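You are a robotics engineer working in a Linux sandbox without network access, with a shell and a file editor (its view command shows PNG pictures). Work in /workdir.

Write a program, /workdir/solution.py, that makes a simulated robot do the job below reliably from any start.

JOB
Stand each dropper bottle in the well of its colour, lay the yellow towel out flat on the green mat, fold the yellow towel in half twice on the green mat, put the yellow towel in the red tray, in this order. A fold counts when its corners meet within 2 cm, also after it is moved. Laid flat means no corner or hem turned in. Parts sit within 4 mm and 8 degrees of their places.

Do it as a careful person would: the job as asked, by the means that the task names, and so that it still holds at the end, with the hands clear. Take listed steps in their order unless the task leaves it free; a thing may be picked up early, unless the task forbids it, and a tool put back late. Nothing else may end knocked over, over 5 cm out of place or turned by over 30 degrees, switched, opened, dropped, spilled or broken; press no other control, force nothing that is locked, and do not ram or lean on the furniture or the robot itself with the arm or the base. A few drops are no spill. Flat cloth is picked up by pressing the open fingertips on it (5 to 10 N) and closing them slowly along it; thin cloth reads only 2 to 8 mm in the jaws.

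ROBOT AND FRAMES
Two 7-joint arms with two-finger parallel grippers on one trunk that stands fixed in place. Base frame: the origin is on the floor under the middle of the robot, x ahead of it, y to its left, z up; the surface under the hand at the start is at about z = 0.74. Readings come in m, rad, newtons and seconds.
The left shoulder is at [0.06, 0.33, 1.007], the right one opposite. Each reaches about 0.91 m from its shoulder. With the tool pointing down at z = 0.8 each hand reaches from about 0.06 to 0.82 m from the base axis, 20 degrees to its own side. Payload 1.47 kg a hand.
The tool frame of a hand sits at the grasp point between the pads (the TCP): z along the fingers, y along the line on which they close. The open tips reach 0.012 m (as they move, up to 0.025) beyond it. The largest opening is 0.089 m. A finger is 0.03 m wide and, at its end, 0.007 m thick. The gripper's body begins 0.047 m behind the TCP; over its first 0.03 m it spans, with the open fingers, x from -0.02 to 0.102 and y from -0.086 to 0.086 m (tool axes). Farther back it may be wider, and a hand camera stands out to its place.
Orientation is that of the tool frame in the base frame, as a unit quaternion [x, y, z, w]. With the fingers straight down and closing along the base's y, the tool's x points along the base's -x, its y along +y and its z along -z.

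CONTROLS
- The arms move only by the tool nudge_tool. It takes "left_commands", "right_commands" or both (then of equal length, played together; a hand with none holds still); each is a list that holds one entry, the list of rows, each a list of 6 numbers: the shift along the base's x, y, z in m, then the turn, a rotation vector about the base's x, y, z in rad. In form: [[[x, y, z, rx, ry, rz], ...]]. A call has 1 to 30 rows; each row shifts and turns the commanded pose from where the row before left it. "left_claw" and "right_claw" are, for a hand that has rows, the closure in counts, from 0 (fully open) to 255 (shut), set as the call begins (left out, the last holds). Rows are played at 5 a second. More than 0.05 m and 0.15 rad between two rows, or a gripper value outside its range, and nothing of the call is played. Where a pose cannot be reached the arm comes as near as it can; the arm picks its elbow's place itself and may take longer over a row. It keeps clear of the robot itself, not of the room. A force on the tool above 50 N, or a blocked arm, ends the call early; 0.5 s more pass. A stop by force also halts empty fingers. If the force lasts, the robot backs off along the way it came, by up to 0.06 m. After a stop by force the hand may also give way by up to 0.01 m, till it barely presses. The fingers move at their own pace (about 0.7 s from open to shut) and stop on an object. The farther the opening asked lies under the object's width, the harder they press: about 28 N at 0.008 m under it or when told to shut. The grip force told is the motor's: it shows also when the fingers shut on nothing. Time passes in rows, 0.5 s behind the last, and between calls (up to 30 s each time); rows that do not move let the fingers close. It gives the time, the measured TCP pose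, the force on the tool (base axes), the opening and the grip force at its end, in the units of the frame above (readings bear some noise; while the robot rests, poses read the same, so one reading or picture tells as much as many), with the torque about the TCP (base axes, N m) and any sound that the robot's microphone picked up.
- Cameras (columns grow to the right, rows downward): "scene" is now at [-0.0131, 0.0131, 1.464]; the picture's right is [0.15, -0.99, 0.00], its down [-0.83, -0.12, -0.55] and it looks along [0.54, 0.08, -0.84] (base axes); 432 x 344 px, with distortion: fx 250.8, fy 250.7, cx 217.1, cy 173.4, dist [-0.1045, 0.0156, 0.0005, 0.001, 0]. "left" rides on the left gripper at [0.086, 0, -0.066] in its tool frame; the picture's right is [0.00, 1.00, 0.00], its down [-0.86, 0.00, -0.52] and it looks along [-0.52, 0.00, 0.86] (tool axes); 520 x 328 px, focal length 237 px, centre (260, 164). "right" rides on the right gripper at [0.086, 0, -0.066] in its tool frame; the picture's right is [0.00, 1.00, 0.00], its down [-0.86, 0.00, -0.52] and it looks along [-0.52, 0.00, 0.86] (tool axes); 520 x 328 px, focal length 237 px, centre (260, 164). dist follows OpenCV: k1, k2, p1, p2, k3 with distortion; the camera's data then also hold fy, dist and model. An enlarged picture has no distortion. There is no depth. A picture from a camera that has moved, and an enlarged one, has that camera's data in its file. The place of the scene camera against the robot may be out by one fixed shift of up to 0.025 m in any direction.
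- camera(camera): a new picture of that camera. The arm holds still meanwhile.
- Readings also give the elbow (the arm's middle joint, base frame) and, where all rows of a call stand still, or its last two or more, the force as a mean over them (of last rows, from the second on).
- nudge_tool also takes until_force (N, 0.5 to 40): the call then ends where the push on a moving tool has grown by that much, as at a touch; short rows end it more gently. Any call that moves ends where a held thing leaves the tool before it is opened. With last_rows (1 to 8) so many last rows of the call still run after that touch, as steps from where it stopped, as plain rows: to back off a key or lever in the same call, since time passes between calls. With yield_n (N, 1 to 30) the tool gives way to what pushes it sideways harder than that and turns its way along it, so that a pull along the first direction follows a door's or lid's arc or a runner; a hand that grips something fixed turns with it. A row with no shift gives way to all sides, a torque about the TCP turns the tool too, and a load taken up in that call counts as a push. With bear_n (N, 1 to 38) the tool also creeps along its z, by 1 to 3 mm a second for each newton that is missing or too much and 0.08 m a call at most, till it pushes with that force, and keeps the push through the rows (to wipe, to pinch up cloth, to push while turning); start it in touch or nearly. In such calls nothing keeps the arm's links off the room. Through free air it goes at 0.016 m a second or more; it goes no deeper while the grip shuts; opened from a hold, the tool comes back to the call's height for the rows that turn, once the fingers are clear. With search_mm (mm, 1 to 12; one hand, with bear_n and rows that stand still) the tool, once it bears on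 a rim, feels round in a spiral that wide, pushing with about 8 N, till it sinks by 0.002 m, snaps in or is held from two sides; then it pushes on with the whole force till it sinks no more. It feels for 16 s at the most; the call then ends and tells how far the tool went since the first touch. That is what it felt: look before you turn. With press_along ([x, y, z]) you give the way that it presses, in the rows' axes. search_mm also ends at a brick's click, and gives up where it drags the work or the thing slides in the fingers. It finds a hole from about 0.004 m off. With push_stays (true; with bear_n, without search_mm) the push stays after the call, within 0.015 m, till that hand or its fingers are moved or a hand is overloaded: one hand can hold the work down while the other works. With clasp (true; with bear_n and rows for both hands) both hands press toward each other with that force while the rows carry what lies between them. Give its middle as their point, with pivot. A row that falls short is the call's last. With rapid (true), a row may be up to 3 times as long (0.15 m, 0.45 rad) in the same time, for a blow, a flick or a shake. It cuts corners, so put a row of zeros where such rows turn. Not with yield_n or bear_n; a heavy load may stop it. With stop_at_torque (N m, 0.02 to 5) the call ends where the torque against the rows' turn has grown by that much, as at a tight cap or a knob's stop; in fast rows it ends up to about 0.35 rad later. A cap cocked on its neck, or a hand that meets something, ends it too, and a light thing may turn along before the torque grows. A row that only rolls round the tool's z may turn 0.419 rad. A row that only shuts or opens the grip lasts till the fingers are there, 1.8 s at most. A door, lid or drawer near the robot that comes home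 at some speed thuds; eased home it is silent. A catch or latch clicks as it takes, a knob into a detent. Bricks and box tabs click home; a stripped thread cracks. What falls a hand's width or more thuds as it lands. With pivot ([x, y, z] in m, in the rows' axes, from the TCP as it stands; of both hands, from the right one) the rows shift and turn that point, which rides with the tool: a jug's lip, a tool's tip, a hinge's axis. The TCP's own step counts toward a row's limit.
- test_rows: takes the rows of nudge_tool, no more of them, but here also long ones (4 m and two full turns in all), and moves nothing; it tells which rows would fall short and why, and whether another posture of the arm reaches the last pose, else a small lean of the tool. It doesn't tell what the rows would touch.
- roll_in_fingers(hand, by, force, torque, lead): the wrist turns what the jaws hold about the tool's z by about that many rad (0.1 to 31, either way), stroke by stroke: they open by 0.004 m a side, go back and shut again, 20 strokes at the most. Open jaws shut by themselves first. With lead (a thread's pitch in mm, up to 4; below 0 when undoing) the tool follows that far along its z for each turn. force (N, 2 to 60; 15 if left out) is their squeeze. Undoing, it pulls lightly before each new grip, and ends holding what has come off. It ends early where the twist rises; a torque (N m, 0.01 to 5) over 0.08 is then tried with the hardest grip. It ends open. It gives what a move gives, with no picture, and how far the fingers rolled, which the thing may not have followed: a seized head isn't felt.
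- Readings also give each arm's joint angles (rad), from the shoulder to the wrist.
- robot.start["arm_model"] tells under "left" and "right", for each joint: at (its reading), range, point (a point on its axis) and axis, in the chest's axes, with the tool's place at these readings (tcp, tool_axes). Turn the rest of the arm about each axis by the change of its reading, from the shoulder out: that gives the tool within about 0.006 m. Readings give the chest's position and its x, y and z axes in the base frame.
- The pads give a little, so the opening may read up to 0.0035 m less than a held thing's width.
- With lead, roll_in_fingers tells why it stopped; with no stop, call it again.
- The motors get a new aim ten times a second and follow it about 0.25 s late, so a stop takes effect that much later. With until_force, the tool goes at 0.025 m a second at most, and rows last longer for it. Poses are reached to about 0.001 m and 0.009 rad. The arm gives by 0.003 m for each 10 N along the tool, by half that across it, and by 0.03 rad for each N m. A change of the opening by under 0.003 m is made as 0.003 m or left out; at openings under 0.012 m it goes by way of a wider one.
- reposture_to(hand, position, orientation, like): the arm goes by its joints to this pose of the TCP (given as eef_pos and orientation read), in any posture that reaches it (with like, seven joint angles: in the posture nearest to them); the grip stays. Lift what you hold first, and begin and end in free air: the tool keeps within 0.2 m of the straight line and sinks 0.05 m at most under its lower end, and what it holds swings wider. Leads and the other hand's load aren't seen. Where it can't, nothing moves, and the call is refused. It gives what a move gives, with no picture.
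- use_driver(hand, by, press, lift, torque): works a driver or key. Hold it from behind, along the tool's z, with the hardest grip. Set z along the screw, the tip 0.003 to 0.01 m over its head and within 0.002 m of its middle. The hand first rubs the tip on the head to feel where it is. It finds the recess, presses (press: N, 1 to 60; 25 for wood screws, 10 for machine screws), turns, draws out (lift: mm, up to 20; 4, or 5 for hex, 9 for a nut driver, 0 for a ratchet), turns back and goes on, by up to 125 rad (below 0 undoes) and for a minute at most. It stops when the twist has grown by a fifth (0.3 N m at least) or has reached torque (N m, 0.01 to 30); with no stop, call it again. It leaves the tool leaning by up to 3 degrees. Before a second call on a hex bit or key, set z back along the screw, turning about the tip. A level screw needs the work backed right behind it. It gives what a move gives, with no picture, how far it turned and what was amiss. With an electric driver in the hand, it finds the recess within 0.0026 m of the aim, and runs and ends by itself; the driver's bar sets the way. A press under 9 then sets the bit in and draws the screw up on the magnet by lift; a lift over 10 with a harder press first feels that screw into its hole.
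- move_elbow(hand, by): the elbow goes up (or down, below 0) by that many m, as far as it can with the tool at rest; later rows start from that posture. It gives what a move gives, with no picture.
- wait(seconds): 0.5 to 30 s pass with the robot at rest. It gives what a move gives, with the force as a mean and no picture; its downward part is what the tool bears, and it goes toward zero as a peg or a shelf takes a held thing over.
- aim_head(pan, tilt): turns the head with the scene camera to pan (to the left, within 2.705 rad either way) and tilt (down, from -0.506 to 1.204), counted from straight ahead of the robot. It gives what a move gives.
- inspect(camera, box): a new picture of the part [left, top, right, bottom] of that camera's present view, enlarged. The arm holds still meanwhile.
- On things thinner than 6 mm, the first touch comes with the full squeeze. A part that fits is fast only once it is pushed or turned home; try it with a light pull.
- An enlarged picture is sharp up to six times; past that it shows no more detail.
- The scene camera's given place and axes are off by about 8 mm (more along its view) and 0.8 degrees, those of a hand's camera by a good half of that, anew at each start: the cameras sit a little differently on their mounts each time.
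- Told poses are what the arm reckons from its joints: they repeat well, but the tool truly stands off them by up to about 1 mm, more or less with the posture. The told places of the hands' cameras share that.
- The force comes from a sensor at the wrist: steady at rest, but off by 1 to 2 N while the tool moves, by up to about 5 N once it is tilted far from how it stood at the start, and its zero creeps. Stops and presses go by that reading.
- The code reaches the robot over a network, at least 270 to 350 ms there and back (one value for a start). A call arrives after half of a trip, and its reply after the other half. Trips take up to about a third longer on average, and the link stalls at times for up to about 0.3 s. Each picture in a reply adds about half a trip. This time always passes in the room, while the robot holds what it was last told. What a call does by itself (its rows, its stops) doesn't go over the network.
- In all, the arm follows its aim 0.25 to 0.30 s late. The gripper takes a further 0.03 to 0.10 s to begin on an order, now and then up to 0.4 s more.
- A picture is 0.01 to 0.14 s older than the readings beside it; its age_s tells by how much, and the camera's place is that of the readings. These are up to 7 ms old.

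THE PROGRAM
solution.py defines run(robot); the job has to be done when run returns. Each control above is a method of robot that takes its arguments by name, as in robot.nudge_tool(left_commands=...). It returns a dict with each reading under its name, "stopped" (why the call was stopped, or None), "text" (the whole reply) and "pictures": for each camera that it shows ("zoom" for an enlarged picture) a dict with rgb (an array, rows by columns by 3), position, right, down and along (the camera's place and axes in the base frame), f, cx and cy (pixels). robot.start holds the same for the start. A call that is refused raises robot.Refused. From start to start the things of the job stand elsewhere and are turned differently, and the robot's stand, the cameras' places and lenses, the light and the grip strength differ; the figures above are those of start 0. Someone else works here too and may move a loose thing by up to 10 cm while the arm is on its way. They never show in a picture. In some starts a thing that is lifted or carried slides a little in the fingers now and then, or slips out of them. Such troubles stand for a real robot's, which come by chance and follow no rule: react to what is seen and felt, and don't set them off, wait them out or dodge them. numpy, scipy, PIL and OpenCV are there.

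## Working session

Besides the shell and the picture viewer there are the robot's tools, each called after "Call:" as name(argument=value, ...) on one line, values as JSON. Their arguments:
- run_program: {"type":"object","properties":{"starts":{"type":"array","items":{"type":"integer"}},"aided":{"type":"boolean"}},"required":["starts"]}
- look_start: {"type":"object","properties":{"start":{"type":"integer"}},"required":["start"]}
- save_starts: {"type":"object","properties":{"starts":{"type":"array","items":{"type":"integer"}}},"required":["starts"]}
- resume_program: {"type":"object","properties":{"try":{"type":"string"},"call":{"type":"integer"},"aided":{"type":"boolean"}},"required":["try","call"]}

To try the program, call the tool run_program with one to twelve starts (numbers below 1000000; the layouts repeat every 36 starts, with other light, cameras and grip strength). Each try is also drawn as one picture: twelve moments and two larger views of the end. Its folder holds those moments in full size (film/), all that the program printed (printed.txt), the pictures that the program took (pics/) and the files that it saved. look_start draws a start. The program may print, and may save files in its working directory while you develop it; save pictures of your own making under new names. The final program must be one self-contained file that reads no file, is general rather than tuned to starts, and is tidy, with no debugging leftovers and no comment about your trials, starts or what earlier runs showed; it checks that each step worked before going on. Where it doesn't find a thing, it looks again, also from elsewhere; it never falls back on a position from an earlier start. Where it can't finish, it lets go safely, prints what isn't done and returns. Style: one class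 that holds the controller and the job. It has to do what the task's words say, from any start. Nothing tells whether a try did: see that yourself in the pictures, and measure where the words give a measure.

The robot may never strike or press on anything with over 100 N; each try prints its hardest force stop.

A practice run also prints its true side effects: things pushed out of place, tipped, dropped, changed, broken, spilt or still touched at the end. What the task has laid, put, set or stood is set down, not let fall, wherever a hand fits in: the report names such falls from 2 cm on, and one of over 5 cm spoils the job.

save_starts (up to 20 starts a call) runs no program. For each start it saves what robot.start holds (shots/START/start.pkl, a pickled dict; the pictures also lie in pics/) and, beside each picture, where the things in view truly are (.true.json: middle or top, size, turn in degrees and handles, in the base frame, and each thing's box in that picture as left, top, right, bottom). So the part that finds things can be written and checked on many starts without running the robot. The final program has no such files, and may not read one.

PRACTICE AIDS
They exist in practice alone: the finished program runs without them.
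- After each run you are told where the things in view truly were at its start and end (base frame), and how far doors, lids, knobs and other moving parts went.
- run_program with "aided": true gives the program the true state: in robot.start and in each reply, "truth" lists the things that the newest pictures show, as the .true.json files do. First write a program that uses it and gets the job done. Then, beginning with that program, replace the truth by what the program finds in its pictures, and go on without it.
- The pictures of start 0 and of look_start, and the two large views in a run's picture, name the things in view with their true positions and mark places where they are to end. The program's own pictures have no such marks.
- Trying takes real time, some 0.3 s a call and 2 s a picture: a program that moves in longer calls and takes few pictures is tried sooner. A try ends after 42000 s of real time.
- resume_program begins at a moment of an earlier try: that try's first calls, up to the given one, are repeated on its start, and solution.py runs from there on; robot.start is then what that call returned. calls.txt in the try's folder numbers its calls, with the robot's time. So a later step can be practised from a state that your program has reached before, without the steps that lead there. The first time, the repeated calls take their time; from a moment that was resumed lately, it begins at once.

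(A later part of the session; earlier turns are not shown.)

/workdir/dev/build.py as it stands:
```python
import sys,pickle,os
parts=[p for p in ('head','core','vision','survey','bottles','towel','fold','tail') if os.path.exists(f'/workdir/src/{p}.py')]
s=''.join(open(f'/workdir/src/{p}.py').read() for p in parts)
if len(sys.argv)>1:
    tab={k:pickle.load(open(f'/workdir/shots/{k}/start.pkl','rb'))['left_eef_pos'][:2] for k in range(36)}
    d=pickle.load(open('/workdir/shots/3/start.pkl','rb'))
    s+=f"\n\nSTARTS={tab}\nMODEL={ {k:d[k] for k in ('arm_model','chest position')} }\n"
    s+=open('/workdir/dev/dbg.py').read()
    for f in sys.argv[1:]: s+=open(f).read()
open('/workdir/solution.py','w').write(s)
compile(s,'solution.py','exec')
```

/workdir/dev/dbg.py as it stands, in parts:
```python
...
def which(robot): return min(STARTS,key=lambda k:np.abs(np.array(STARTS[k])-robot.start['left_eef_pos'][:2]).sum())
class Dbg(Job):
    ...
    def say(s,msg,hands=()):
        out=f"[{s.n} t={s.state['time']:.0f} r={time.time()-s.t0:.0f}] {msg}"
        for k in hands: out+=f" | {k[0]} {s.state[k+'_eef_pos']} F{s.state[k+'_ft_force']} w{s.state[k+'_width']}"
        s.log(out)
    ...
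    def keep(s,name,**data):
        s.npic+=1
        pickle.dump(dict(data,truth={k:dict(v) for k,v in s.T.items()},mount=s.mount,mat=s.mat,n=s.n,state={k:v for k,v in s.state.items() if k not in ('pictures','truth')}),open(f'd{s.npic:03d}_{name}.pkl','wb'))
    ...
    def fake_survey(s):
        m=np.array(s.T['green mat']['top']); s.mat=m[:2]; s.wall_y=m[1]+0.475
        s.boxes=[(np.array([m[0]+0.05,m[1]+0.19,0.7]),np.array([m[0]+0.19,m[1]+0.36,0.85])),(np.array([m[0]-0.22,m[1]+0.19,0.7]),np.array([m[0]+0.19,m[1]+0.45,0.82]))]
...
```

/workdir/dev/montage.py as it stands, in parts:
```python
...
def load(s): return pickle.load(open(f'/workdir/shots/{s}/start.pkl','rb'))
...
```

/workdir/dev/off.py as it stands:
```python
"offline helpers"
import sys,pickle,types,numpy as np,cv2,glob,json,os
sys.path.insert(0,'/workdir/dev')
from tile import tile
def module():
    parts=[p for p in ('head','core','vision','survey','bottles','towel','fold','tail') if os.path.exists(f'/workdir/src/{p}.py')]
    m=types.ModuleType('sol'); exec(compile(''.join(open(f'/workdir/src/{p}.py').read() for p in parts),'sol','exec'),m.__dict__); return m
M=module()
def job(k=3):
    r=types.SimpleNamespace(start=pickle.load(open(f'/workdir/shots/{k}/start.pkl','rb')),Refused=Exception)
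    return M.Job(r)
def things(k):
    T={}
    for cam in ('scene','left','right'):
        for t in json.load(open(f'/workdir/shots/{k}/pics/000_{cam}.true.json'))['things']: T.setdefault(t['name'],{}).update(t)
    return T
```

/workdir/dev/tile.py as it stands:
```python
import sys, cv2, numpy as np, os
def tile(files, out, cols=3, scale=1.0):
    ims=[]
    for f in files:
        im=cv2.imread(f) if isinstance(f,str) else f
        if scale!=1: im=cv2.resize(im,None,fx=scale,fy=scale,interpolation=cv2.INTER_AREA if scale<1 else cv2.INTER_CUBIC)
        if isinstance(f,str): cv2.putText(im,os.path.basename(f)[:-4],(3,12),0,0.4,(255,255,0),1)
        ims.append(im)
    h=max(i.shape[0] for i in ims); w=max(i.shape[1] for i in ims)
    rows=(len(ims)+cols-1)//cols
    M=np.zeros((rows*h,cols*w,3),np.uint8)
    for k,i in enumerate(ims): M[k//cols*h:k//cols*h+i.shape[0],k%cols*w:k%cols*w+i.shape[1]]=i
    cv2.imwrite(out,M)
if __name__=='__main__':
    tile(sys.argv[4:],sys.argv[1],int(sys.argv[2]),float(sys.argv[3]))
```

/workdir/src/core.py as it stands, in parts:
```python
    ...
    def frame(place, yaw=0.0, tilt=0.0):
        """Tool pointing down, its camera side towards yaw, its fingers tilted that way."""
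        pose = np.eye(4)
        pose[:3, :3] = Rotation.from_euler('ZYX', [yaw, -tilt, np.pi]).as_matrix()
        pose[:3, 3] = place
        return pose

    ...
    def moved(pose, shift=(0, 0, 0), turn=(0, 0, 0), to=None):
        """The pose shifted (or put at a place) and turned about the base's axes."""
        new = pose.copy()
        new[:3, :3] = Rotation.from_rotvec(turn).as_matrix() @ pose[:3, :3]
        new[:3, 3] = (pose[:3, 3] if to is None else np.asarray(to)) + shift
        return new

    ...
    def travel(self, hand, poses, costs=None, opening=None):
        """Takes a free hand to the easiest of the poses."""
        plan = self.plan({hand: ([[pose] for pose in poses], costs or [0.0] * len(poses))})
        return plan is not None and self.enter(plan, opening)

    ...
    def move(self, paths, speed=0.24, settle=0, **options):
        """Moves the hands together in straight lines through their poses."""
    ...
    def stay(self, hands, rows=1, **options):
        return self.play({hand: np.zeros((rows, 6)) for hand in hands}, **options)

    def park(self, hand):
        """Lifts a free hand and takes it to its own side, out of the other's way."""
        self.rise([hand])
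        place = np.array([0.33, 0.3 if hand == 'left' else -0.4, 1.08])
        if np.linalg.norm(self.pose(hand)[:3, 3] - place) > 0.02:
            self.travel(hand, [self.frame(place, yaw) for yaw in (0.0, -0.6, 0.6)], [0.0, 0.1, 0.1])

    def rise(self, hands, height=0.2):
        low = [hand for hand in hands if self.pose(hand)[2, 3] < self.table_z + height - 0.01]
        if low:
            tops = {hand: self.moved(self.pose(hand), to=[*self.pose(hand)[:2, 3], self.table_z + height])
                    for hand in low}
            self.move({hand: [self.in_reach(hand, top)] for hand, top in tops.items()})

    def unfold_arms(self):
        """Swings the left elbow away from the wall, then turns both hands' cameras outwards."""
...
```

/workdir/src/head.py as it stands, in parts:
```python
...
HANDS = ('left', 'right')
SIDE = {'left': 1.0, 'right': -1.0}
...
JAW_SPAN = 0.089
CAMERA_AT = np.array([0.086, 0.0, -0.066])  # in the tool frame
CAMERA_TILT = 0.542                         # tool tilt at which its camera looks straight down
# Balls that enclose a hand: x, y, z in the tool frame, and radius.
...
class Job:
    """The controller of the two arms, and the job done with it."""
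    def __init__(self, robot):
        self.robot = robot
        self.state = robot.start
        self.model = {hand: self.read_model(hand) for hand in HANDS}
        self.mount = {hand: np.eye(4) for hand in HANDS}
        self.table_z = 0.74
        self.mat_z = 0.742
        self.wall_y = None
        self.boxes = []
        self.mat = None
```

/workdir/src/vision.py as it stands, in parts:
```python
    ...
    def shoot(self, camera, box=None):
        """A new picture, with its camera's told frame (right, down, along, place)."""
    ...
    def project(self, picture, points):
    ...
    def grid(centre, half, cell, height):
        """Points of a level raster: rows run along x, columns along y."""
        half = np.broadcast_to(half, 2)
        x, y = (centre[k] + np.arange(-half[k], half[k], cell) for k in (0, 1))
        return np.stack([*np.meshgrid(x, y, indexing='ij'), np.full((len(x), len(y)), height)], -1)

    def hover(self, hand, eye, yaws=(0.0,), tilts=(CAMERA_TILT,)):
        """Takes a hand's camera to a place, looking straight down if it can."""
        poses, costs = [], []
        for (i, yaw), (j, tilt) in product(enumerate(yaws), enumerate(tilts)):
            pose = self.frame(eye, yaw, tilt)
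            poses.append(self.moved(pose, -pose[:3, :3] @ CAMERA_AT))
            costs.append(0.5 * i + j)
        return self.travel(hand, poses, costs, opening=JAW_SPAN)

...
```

View /workdir/dev/v.png

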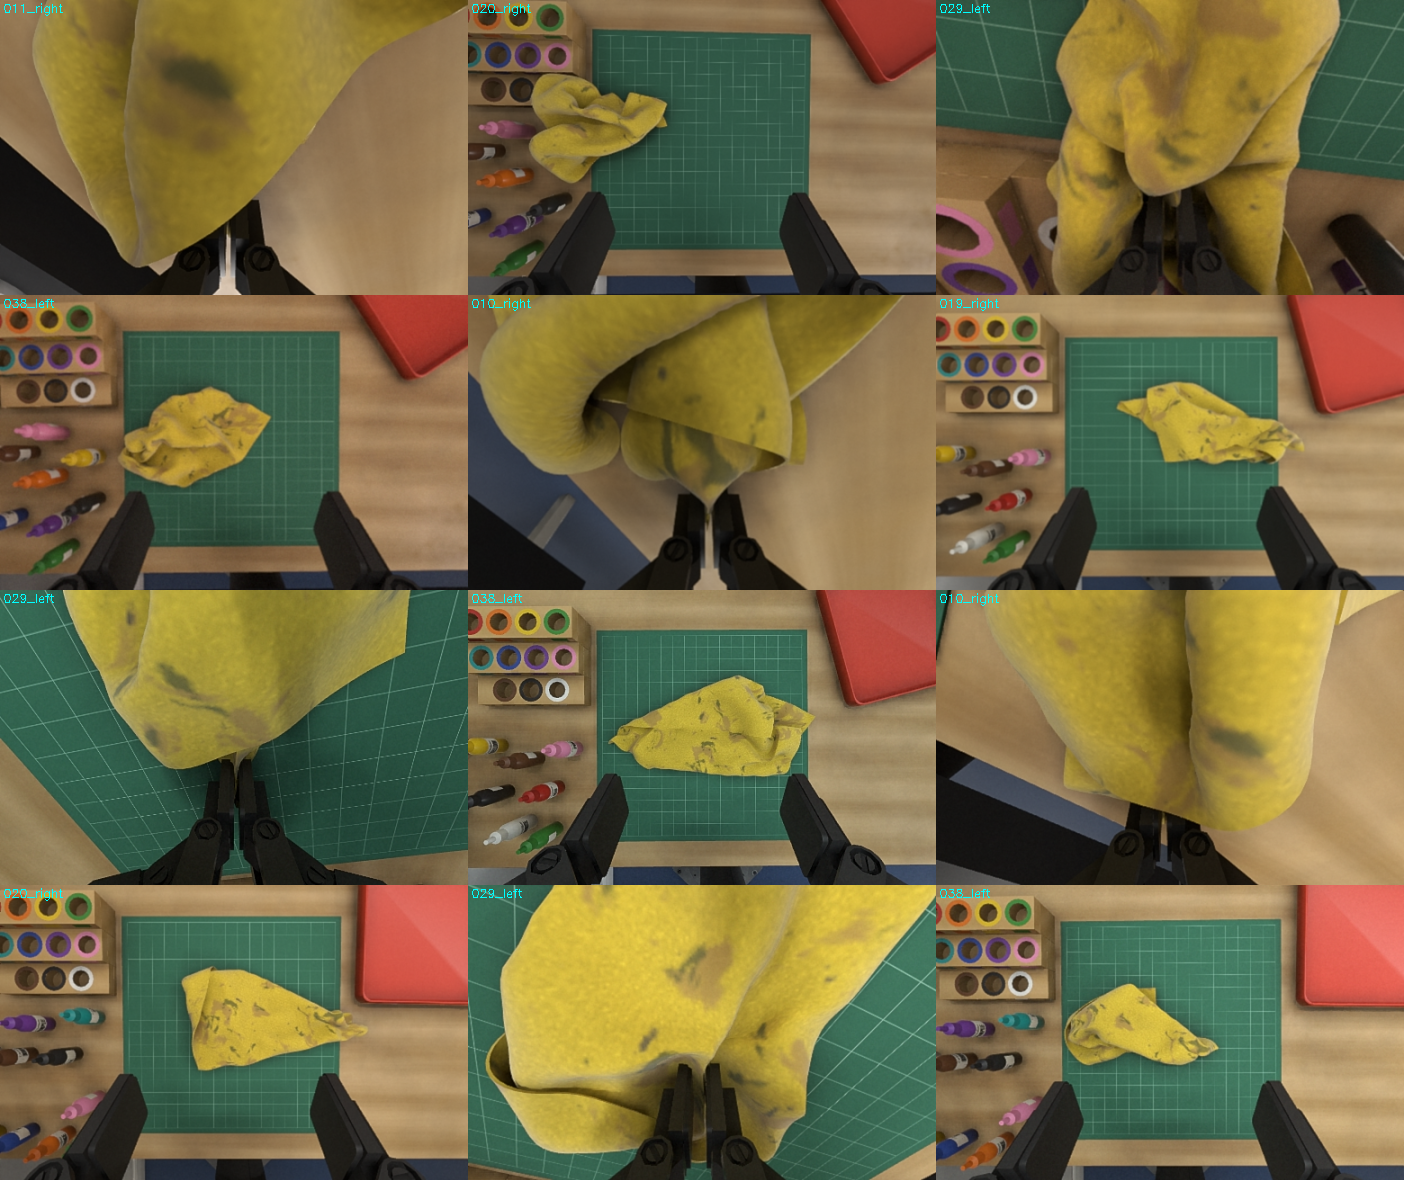

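```bash
cd /workdir; python3 - <<'E'
import re
s=open('src/vision.py').read()
i=s.index('    def hover(')
s=s[:i]+'''    def vantage(self, target, distance, yaw, tilt):
        """The tool pose whose camera has the target in the clear part of its view."""
        pose = self.frame(target, yaw, tilt)
        sight = np.array([-np.sin(SIGHT), 0, np.cos(SIGHT)])
        return self.moved(pose, -pose[:3, :3] @ (CAMERA_AT + distance * sight))

    def look_at(self, hand, target, distance, yaws=(0.0,), tilts=(SIGHT,)):
        """Aims a hand's camera, preferring the yaws and tilts named first."""
        choices = list(product(enumerate(yaws), enumerate(tilts)))
        poses = [self.vantage(target, distance, yaw, tilt) for (_, yaw), (_, tilt) in choices]
        return self.travel(hand, poses, [0.4 * (i + j) for (i, _), (j, _) in choices], opening=JAW_SPAN)

    def enlarge(self, hand, points):
        """An enlarged picture of the part of a hand camera's view that holds the points."""
        lens = self.lens[hand]
        told = self.pose(hand) @ lens['told']
        pixels = self.project(dict(lens, told=told), points).reshape(-1, 2)
        size = np.array(lens['rgb'].shape[1::-1])
        half = size * np.clip((np.ptp(pixels, axis=0) / size).max() / 2, 1 / 12, 1 / 2)
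        middle = np.clip((pixels.min(0) + pixels.max(0)) / 2, half, size - half)
        return self.shoot(hand, [*(middle - half), *(middle + half)])

    def read_lens(self, hand):
        """A hand camera's data, with its told frame in the tool's."""
        picture = self.shoot(hand)
        return dict(picture, told=np.linalg.inv(self.pose(hand)) @ picture['told'])
'''
open('src/vision.py','w').write(s)
s=open('src/head.py').read()
s=s.replace("CAMERA_TILT = 0.542                         # tool tilt at which its camera looks straight down","SIGHT = 0.32                                # tool tilt at which its camera has a clear view straight down")
s=s.replace("        self.table_z = 0.74\n","        self.lens = {hand: self.read_lens(hand) for hand in HANDS}\n        self.table_z = 0.74\n")
open('src/head.py','w').write(s)
s=open('dev/off.py').read()
s=s.replace("    return M.Job(r)","    r.camera=lambda camera: dict(r.start)\n    return M.Job(r)")
open('dev/off.py','w').write(s)
E
cat > dev/x1.py <<'E'
class X(Dbg):
    def go(s):
        k=which(s.robot); s.fake_survey(); s.unfold_arms(); s.say('parked',HANDS)
        s.keep('scene',pic=s.shoot('scene'))
        mat=np.array([*s.mat,0.742]); st=np.array(s.T['bottle stand']['centre'])
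        for hand in ('right','left'):
            for d,yaws,tilts in ((0.42,(0,),(SIGHT,0.55,0.8)),(0.36,(1.5,1.2,0.9,0.6),(0.32,0.6)),(0.36,(-1.5,-1.2,-0.9,-0.6),(0.32,0.6)),(0.3,(0,),(0.9,)),(0.3,(0,0.6*-SIDE[hand]),(-0.2,0,0.2)),(0.25,(-2.2*SIDE[hand],-1.8*SIDE[hand],-1.4*SIDE[hand]),(0.7,0.4,0.0))):
                ok=s.look_at(hand,mat,d,yaws,tilts); s.say(f'view {ok}',[hand])
                if ok: s.keep('mat_'+hand,pic=s.shoot(hand))
            if hand=='right':
                for nm in ('red tray','yellow towel'):
                    t=s.T[nm]; c=np.array(t.get('top',t.get('centre')))
                    if s.look_at(hand,c,0.36,(0,),(SIGHT,0.55,0.8)): s.keep(nm.split()[1],pic=s.shoot(hand))
                s.park('right')
        for d,yaws,tilts in ((0.25,(0,0.3),(SIGHT,0.55,0.8)),(0.22,(0.8,0.5),(0.8,)),(0.22,(-0.6,-0.3),(0.0,0.3,0.6))):
            if s.look_at('left',st,d,yaws,tilts):
                s.keep('stand',pic=s.shoot('left'),zoom=s.enlarge('left',s.grid(st,0.09,0.089,0.77)))
        B=np.array([t['centre'] for n,t in s.T.items() if 'dropper' in n]); c=(B.min(0)+B.max(0))/2
        for d,yaws,tilts in ((0.40,(0,0.3),(SIGHT,0.55,0.8)),(0.33,(1.3,0.9),(0.8,0.5)),(0.33,(0,0.3),(0.0,0.2))):
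            if s.look_at('left',c,d,yaws,tilts): s.keep('bottles',pic=s.shoot('left'))
        b=B[np.argmin(B[:,1])]
        if s.look_at('left',b,0.2,(1.2,0.9),(1.3,1.1,0.9)): s.keep('bottle',pic=s.shoot('left'),zoom=s.enlarge('left',[b+[0,0,0.045],b-[0,0,0.045]]))
        if k==1:
            s.rise(['left'])
            s.travel('left',[s.frame([0.45,0.12,1.0],0)])
            s.travel('right',[s.frame([0.45,-0.12,0.86],np.pi/2,np.pi/2+0.4)])
            for yaw in (0,-np.pi/2):
                s.move({'left':[s.frame([0.45,0.12,1.0],yaw)]})
                for w in (0.035,0.017,0.089):
                    s.stay(['left'],3,opening=w); s.keep('hand',pic=s.shoot('right'))
        s.say('done')
E
python3 dev/build.py dev/x1.py; python3 - <<'E'
import sys; sys.path.insert(0,'/workdir/dev')
from off import *
j=job(1); print(j.model['left']['range'].round(2).tolist()); print(j.lens['left']['told'].round(3))
for k in range(36):
    T=things(k); im=j.robot.start['pictures']['scene']['rgb']; r=pickle.load(open(f'/workdir/shots/{k}/start.pkl','rb'))['pictures']['scene']['rgb']
    print(k,T['green mat']['top'][:2],r.reshape(-1,3).mean(0).round().astype(int),end=' | ' if k%3!=2 else '\n')
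E
```

```text
[[-3.05, 3.05], [-2.02, 2.06], [-3.05, 3.05], [-0.05, 3.16], [-3.05, 3.05], [-1.66, 3.11], [-3.05, 3.05]]
[[ 0.001 -0.856 -0.517  0.086]
 [ 1.     0.     0.001 -0.001]
 [-0.001 -0.517  0.856 -0.067]
 [ 0.     0.     0.     1.   ]]
0 [0.46, 0.075] [120 111  99] | 1 [0.61, 0.025] [118 105  90] | 2 [0.61, 0.025] [152 139 123]
3 [0.51, 0.025] [132 124 111] | 4 [0.66, 0.125] [141 132 119] | 5 [0.41, 0.025] [148 144 131]
6 [0.61, 0.125] [103 109 110] | 7 [0.66, 0.075] [118 104  86] | 8 [0.61, 0.025] [113 103  92]
9 [0.51, 0.025] [132 122 110] | 10 [0.51, 0.025] [119 111  95] | 11 [0.56, 0.075] [116 110  98]
12 [0.51, 0.025] [120 118 108] | 13 [0.66, 0.075] [138 135 124] | 14 [0.41, 0.025] [105  97  84]
15 [0.51, 0.025] [124 112  91] | 16 [0.61, 0.075] [120 107  91] | 17 [0.66, 0.025] [118 118 110]
18 [0.71, 0.025] [75 70 64] | 19 [0.61, 0.075] [111 102  87] | 20 [0.61, 0.075] [144 131 109]
21 [0.61, 0.025] [118 107  87] | 22 [0.61, 0.075] [164 153 134] | 23 [0.66, 0.025] [174 164 148]
24 [0.51, 0.125] [122 117 107] | 25 [0.61, 0.025] [126 117  99] | 26 [0.61, 0.025] [113 107  98]
27 [0.56, 0.075] [116 110  92] | 28 [0.61, 0.025] [118 113 107] | 29 [0.61, 0.025] [123 118 110]
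30 [0.56, 0.025] [118 106  88] | 31 [0.61, 0.025] [116 114  97] | 32 [0.51, 0.025] [127 112  96]
33 [0.66, 0.025] [138 128 116] | 34 [0.56, 0.075] [118 110  99] | 35 [0.61, 0.025] [133 121 107]
```

Call:
run_program(starts=[1,5,6,18,23], aided=true)

```text
start 1: the program ran to its end; ended at 14 s after 6 calls; force stops 0; side effects: none; picture: runs/007_start1/film.png
truly, at the start (base frame, m): red dropper bottle middle [0.519, 0.328, 0.778], turned -107.0 degrees; orange dropper bottle middle [0.546, 0.418, 0.778], turned -169.0 degrees; yellow dropper bottle middle [0.623, 0.335, 0.778], turned -80.0 degrees; green dropper bottle middle [0.442, 0.255, 0.778], turned 98.0 degrees; teal dropper bottle middle [0.433, 0.43, 0.778], turned 172.0 degrees; blue dropper bottle middle [0.733, 0.437, 0.778], turned -58.0 degrees; purple dropper bottle middle [0.613, 0.261, 0.778], turned -118.0 degrees; pink dropper bottle middle [0.402, 0.333, 0.778], turned -119.0 degrees; brown dropper bottle middle [0.547, 0.265, 0.778], turned -115.0 degrees; black dropper bottle middle [0.455, 0.337, 0.778], turned -101.0 degrees; white dropper bottle middle [0.496, 0.246, 0.778], turned 82.0 degrees; yellow towel middle [0.51, -0.241, 0.759], its own corners [[0.429, -0.307, 0.741], [0.498, -0.282, 0.741], [0.526, -0.274, 0.786], [0.436, -0.213, 0.749]], 21% lying open; green mat top [0.61, 0.025, 0.742], turned -90.0 degrees; red tray top [0.794, -0.308, 0.744], turned -61.0 degrees
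truly, at the end (base frame, m): red dropper bottle middle [0.519, 0.328, 0.778], turned -107.0 degrees; orange dropper bottle middle [0.546, 0.418, 0.778], turned -169.0 degrees; yellow dropper bottle middle [0.623, 0.335, 0.778], turned -80.0 degrees; green dropper bottle middle [0.442, 0.255, 0.778], turned 98.0 degrees; teal dropper bottle middle [0.433, 0.43, 0.778], turned 172.0 degrees; blue dropper bottle middle [0.733, 0.437, 0.778], turned -58.0 degrees; purple dropper bottle middle [0.613, 0.261, 0.778], turned -118.0 degrees; pink dropper bottle middle [0.402, 0.333, 0.778], turned -119.0 degrees; brown dropper bottle middle [0.547, 0.265, 0.778], turned -115.0 degrees; black dropper bottle middle [0.455, 0.337, 0.778], turned -101.0 degrees; white dropper bottle middle [0.496, 0.246, 0.778], turned 82.0 degrees; yellow towel middle [0.51, -0.241, 0.759], its own corners [[0.429, -0.307, 0.741], [0.498, -0.282, 0.741], [0.526, -0.274, 0.786], [0.436, -0.213, 0.749]], 21% lying open; green mat top [0.61, 0.025, 0.742], turned -90.0 degrees; red tray top [0.794, -0.308, 0.744], turned -61.0 degrees
Traceback (most recent call last):
  File "solution.py", line 479, in run
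    try: b.go()
         ~~~~^^
  File "solution.py", line 485, in go
    mat=np.array([*s.mat,0.742]); st=np.array(s.T['bottle stand']['centre'])
                                              ~~~^^^^^^^^^^^^^^^^
KeyError: 'bottle stand'

start 5: the program ran to its end; ended at 106 s after 57 calls; force stops 0; side effects: none; picture: runs/007_start5/film.png
truly, at the start (base frame, m): red dropper bottle middle [0.216, 0.239, 0.778], turned -6.0 degrees; orange dropper bottle middle [0.244, 0.368, 0.778], turned -54.0 degrees; yellow dropper bottle middle [0.309, 0.412, 0.778], turned 176.0 degrees; green dropper bottle middle [0.374, 0.357, 0.778], turned 13.0 degrees; teal dropper bottle middle [0.537, 0.418, 0.778], turned -140.0 degrees; blue dropper bottle middle [0.209, 0.302, 0.778], turned -87.0 degrees; purple dropper bottle middle [0.369, 0.254, 0.778], turned 15.0 degrees; pink dropper bottle middle [0.421, 0.389, 0.778], turned -73.0 degrees; brown dropper bottle middle [0.315, 0.345, 0.778], turned 62.0 degrees; black dropper bottle middle [0.427, 0.32, 0.778], turned -160.0 degrees; white dropper bottle middle [0.285, 0.289, 0.778], turned -49.0 degrees; yellow towel middle [0.317, -0.28, 0.756], its own corners [[0.242, -0.353, 0.741], [0.305, -0.321, 0.741], [0.329, -0.268, 0.79], [0.219, -0.265, 0.747]], 20% lying open; green mat top [0.41, 0.025, 0.742], turned -90.0 degrees; red tray top [0.58, -0.315, 0.744], turned -95.0 degrees; bottle stand middle [0.53, 0.3, 0.767], turned -90.0 degrees
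truly, at the end (base frame, m): red dropper bottle middle [0.216, 0.239, 0.778], turned -6.0 degrees; orange dropper bottle middle [0.244, 0.368, 0.778], turned -54.0 degrees; yellow dropper bottle middle [0.309, 0.412, 0.778], turned 176.0 degrees; green dropper bottle middle [0.374, 0.357, 0.778], turned 13.0 degrees; teal dropper bottle middle [0.537, 0.418, 0.778], turned -140.0 degrees; blue dropper bottle middle [0.209, 0.302, 0.778], turned -87.0 degrees; purple dropper bottle middle [0.369, 0.254, 0.778], turned 15.0 degrees; pink dropper bottle middle [0.421, 0.389, 0.778], turned -73.0 degrees; brown dropper bottle middle [0.315, 0.345, 0.778], turned 62.0 degrees; black dropper bottle middle [0.427, 0.32, 0.778], turned -160.0 degrees; white dropper bottle middle [0.285, 0.289, 0.778], turned -49.0 degrees; yellow towel middle [0.317, -0.28, 0.756], its own corners [[0.242, -0.353, 0.741], [0.305, -0.321, 0.741], [0.329, -0.268, 0.79], [0.219, -0.265, 0.747]], 20% lying open; green mat top [0.41, 0.025, 0.742], turned -90.0 degrees; red tray top [0.58, -0.315, 0.744], turned -95.0 degrees; bottle stand middle [0.53, 0.3, 0.767], turned -90.0 degrees; red tray middle [0.58, -0.315, 0.754], turned -95.0 degrees

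start 6: the program ran to its end; ended at 13 s after 6 calls; force stops 0; side effects: none; picture: runs/007_start6/film.png
truly, at the start (base frame, m): red dropper bottle middle [0.424, 0.382, 0.778], turned -132.0 degrees; orange dropper bottle middle [0.581, 0.364, 0.778], turned -59.0 degrees; yellow dropper bottle middle [0.522, 0.394, 0.778], turned 161.0 degrees; green dropper bottle middle [0.426, 0.328, 0.778], turned -48.0 degrees; teal dropper bottle middle [0.497, 0.45, 0.778], turned -10.0 degrees; blue dropper bottle middle [0.484, 0.503, 0.778], turned -91.0 degrees; purple dropper bottle middle [0.451, 0.444, 0.778], turned 84.0 degrees; pink dropper bottle middle [0.58, 0.492, 0.778], turned -22.0 degrees; brown dropper bottle middle [0.482, 0.345, 0.778], turned 154.0 degrees; black dropper bottle middle [0.416, 0.275, 0.778], turned 25.0 degrees; white dropper bottle middle [0.531, 0.507, 0.778], turned 52.0 degrees; yellow towel middle [0.515, -0.177, 0.758], its own corners [[0.456, -0.272, 0.741], [0.517, -0.233, 0.741], [0.519, -0.157, 0.769], [0.452, -0.13, 0.759]], 20% lying open; green mat top [0.61, 0.125, 0.742], turned -90.0 degrees; red tray top [0.812, -0.208, 0.744], turned -84.0 degrees
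truly, at the end (base frame, m): red dropper bottle middle [0.424, 0.382, 0.778], turned -132.0 degrees; orange dropper bottle middle [0.581, 0.364, 0.778], turned -59.0 degrees; yellow dropper bottle middle [0.522, 0.394, 0.778], turned 161.0 degrees; green dropper bottle middle [0.426, 0.328, 0.778], turned -48.0 degrees; teal dropper bottle middle [0.497, 0.45, 0.778], turned -10.0 degrees; blue dropper bottle middle [0.484, 0.503, 0.778], turned -91.0 degrees; purple dropper bottle middle [0.451, 0.444, 0.778], turned 84.0 degrees; pink dropper bottle middle [0.58, 0.492, 0.778], turned -22.0 degrees; brown dropper bottle middle [0.482, 0.345, 0.778], turned 154.0 degrees; black dropper bottle middle [0.416, 0.275, 0.778], turned 25.0 degrees; white dropper bottle middle [0.531, 0.507, 0.778], turned 52.0 degrees; yellow towel middle [0.515, -0.177, 0.758], its own corners [[0.456, -0.272, 0.741], [0.517, -0.233, 0.741], [0.519, -0.157, 0.769], [0.452, -0.13, 0.759]], 20% lying open; green mat top [0.61, 0.125, 0.742], turned -90.0 degrees; red tray top [0.812, -0.208, 0.744], turned -84.0 degrees
Traceback (most recent call last):
  File "solution.py", line 479, in run
    try: b.go()
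         ~~~~^^
  File "solution.py", line 485, in go
    mat=np.array([*s.mat,0.742]); st=np.array(s.T['bottle stand']['centre'])
                                              ~~~^^^^^^^^^^^^^^^^
KeyError: 'bottle stand'

start 18: the program ran to its end; ended at 105 s after 58 calls; force stops 0; side effects: none; picture: runs/007_start18/film.png
truly, at the start (base frame, m): red dropper bottle middle [0.531, 0.238, 0.778], turned 178.0 degrees; orange dropper bottle middle [0.829, 0.432, 0.778], turned -26.0 degrees; yellow dropper bottle middle [0.616, 0.286, 0.778], turned 35.0 degrees; green dropper bottle middle [0.548, 0.354, 0.778], turned 46.0 degrees; teal dropper bottle middle [0.731, 0.243, 0.778], turned 147.0 degrees; blue dropper bottle middle [0.602, 0.37, 0.778], turned -133.0 degrees; purple dropper bottle middle [0.672, 0.252, 0.778], turned 179.0 degrees; pink dropper bottle middle [0.704, 0.383, 0.778], turned -146.0 degrees; brown dropper bottle middle [0.568, 0.434, 0.778], turned 23.0 degrees; black dropper bottle middle [0.675, 0.304, 0.778], turned -168.0 degrees; white dropper bottle middle [0.758, 0.415, 0.778], turned 171.0 degrees; yellow towel middle [0.61, -0.271, 0.758], its own corners [[0.53, -0.353, 0.741], [0.611, -0.285, 0.741], [0.617, -0.291, 0.797], [0.512, -0.256, 0.741]], 21% lying open; green mat top [0.71, 0.025, 0.742], turned -90.0 degrees; red tray top [0.896, -0.296, 0.744], turned -82.0 degrees; bottle stand middle [0.83, 0.3, 0.767], turned -90.0 degrees
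truly, at the end (base frame, m): red dropper bottle middle [0.531, 0.238, 0.778], turned 178.0 degrees; orange dropper bottle middle [0.829, 0.432, 0.778], turned -26.0 degrees; yellow dropper bottle middle [0.616, 0.286, 0.778], turned 35.0 degrees; green dropper bottle middle [0.548, 0.354, 0.778], turned 46.0 degrees; teal dropper bottle middle [0.731, 0.243, 0.778], turned 147.0 degrees; blue dropper bottle middle [0.602, 0.37, 0.778], turned -133.0 degrees; purple dropper bottle middle [0.672, 0.252, 0.778], turned 179.0 degrees; pink dropper bottle middle [0.704, 0.383, 0.778], turned -146.0 degrees; brown dropper bottle middle [0.568, 0.434, 0.778], turned 23.0 degrees; black dropper bottle middle [0.675, 0.304, 0.778], turned -168.0 degrees; white dropper bottle middle [0.758, 0.415, 0.778], turned 171.0 degrees; yellow towel middle [0.61, -0.271, 0.758], its own corners [[0.53, -0.353, 0.741], [0.611, -0.285, 0.741], [0.617, -0.291, 0.797], [0.512, -0.256, 0.741]], 21% lying open; green mat top [0.71, 0.025, 0.742], turned -90.0 degrees; red tray top [0.896, -0.296, 0.744], turned -82.0 degrees; bottle stand middle [0.83, 0.3, 0.767], turned -90.0 degrees

start 23: the program ran to its end; ended at 104 s after 58 calls; force stops 0; side effects: none; picture: runs/007_start23/film.png
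truly, at the start (base frame, m): red dropper bottle middle [0.599, 0.41, 0.778], turned 89.0 degrees; orange dropper bottle middle [0.678, 0.349, 0.778], turned -40.0 degrees; yellow dropper bottle middle [0.663, 0.259, 0.778], turned 168.0 degrees; green dropper bottle middle [0.555, 0.352, 0.778], turned -75.0 degrees; teal dropper bottle middle [0.514, 0.283, 0.778], turned -82.0 degrees; blue dropper bottle middle [0.509, 0.405, 0.778], turned 34.0 degrees; purple dropper bottle middle [0.472, 0.351, 0.778], turned 135.0 degrees; pink dropper bottle middle [0.497, 0.23, 0.778], turned -15.0 degrees; brown dropper bottle middle [0.625, 0.329, 0.778], turned 130.0 degrees; black dropper bottle middle [0.565, 0.234, 0.778], turned -7.0 degrees; white dropper bottle middle [0.665, 0.401, 0.778], turned -39.0 degrees; yellow towel middle [0.572, -0.218, 0.759], its own corners [[0.497, -0.291, 0.741], [0.561, -0.259, 0.741], [0.583, -0.218, 0.787], [0.494, -0.196, 0.759]], 21% lying open; green mat top [0.66, 0.025, 0.742], turned -90.0 degrees; red tray top [0.847, -0.286, 0.744], turned -72.0 degrees; bottle stand middle [0.78, 0.3, 0.767], turned -90.0 degrees
truly, at the end (base frame, m): red dropper bottle middle [0.599, 0.41, 0.778], turned 89.0 degrees; orange dropper bottle middle [0.678, 0.349, 0.778], turned -40.0 degrees; yellow dropper bottle middle [0.663, 0.259, 0.778], turned 168.0 degrees; green dropper bottle middle [0.555, 0.352, 0.778], turned -75.0 degrees; teal dropper bottle middle [0.514, 0.283, 0.778], turned -82.0 degrees; blue dropper bottle middle [0.509, 0.405, 0.778], turned 34.0 degrees; purple dropper bottle middle [0.472, 0.351, 0.778], turned 135.0 degrees; pink dropper bottle middle [0.497, 0.23, 0.778], turned -15.0 degrees; brown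 dropper bottle middle [0.625, 0.329, 0.778], turned 130.0 degrees; black dropper bottle middle [0.565, 0.234, 0.778], turned -7.0 degrees; white dropper bottle middle [0.665, 0.401, 0.778], turned -39.0 degrees; yellow towel middle [0.572, -0.218, 0.759], its own corners [[0.497, -0.291, 0.741], [0.561, -0.259, 0.741], [0.583, -0.218, 0.787], [0.494, -0.196, 0.759]], 21% lying open; green mat top [0.66, 0.025, 0.742], turned -90.0 degrees; red tray top [0.847, -0.286, 0.744], turned -72.0 degrees; bottle stand middle [0.78, 0.3, 0.767], turned -90.0 degrees
```

```bash
cd /workdir; cut -c1-170 runs/007_start18/log.txt; ls runs/007_start18/*.pkl | xargs -n1 basename | tr '\n' ' '; cat >> dev/off.py <<'E'
def load(run,pat='*'):
    return [pickle.load(open(f,'rb'))|{'file':f} for f in sorted(glob.glob(f'/workdir/runs/{run}/d*_{pat}.pkl'))]
def bgr(p): return np.ascontiguousarray(p['rgb'][...,::-1])
def show(ims,cols=3,scale=1.0): tile(ims,'/workdir/dev/v.png',cols,scale)
E
python3 - <<'E'
import sys; sys.path.insert(0,'/workdir/dev')
from off import *
show([bgr(d['pic']) for d in load('007_start18')],5,0.6)
E
```

```text
[5 t=13 r=35] parked | l [0.3304, 0.2996, 1.0795] F[-0.1, 0.2, -0.2] w0.0888 | r [0.3298, -0.3991, 1.081] F[0.0, 0.0, -0.2] w0.0888
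[7 t=18 r=47] view True | r [0.6492, 0.0238, 1.0731] F[0.2, 0.1, -0.2] w0.0888
[9 t=22 r=57] view True | r [0.6883, -0.0308, 1.0114] F[0.2, -0.4, 0.1] w0.0888
[11 t=27 r=70] view True | r [0.5997, 0.0996, 0.984] F[0.2, 0.3, -0.2] w0.0888
[13 t=29 r=77] view True | r [0.5433, 0.0255, 0.8856] F[0.5, 0.3, -0.5] w0.0888
[15 t=32 r=85] view True | r [0.6752, 0.0243, 0.9577] F[0.0, -0.1, -0.2] w0.0888
[17 t=37 r=97] view True | r [0.6898, -0.0884, 0.8691] F[0.1, 0.0, -0.5] w0.0888
[24 t=50 r=131] view True | l [0.6487, 0.0249, 1.0732] F[-0.2, 0.5, 0.4] w0.0888
[26 t=52 r=138] view True | l [0.6599, -0.0087, 1.0113] F[0.0, 0.5, 0.0] w0.0888
[28 t=57 r=149] view True | l [0.7065, 0.0855, 1.0136] F[-0.3, 0.4, 0.1] w0.0888
[31 t=64 r=168] view True | l [0.5444, 0.0251, 0.8846] F[0.0, 0.2, 0.2] w0.0888
[34 t=69 r=182] view True | l [0.6744, 0.0252, 0.9577] F[-0.2, 0.2, 0.2] w0.0888
[37 t=74 r=198] view True | l [0.6903, 0.1393, 0.8692] F[-0.5, 0.3, -0.1] w0.0888
[58 t=104 r=283] done
d001_scene.pkl d002_mat_right.pkl d003_mat_right.pkl d004_mat_right.pkl d005_mat_right.pkl d006_mat_right.pkl d007_mat_right.pkl d008_tray.pkl d009_towel.pkl d010_mat_left.pkl d011_mat_left.pkl d012_mat_left.pkl d013_mat_left.pkl d014_mat_left.pkl d015_mat_left.pkl d016_stand.pkl d017_stand.pkl d018_stand.pkl d019_bottles.pkl d020_bottles.pkl d021_bottles.pkl d022_bottle.pkl 
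```

View /workdir/dev/v.png

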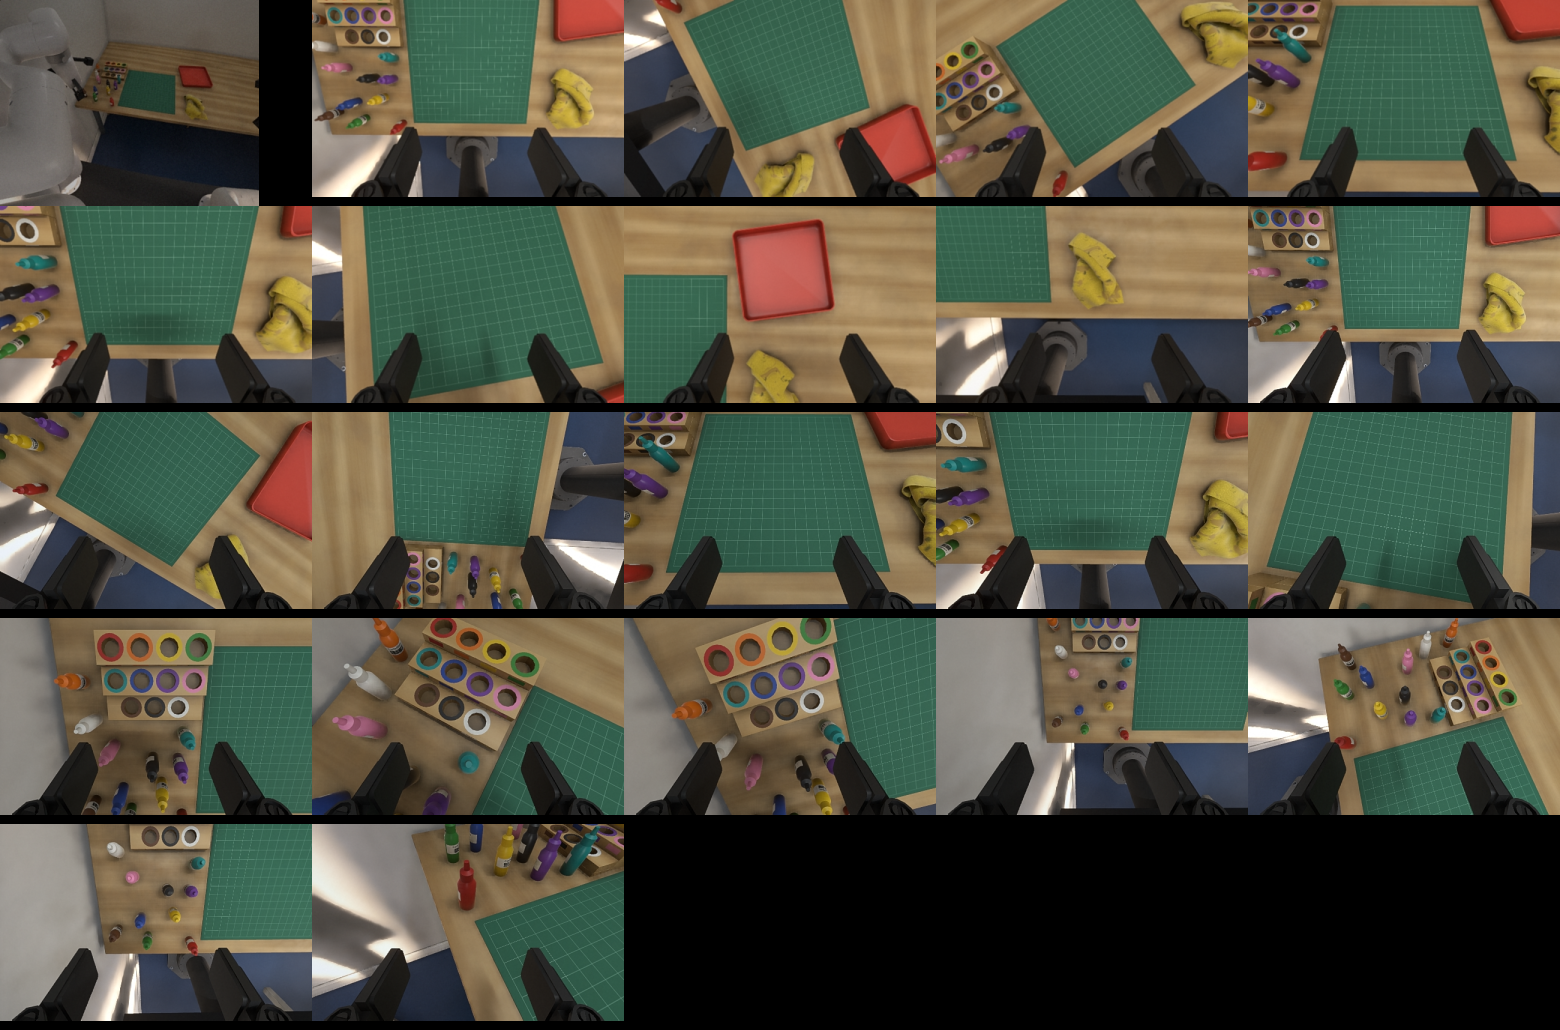

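```bash
cd /workdir
python3 - <<'E'
import sys; sys.path.insert(0,'/workdir/dev')
from off import *
show([bgr(d['zoom']) for r in ('007_start18','007_start5','007_start23') for d in load(r) if 'zoom' in d],3,1.0)
E
```

```text
(no output)
```

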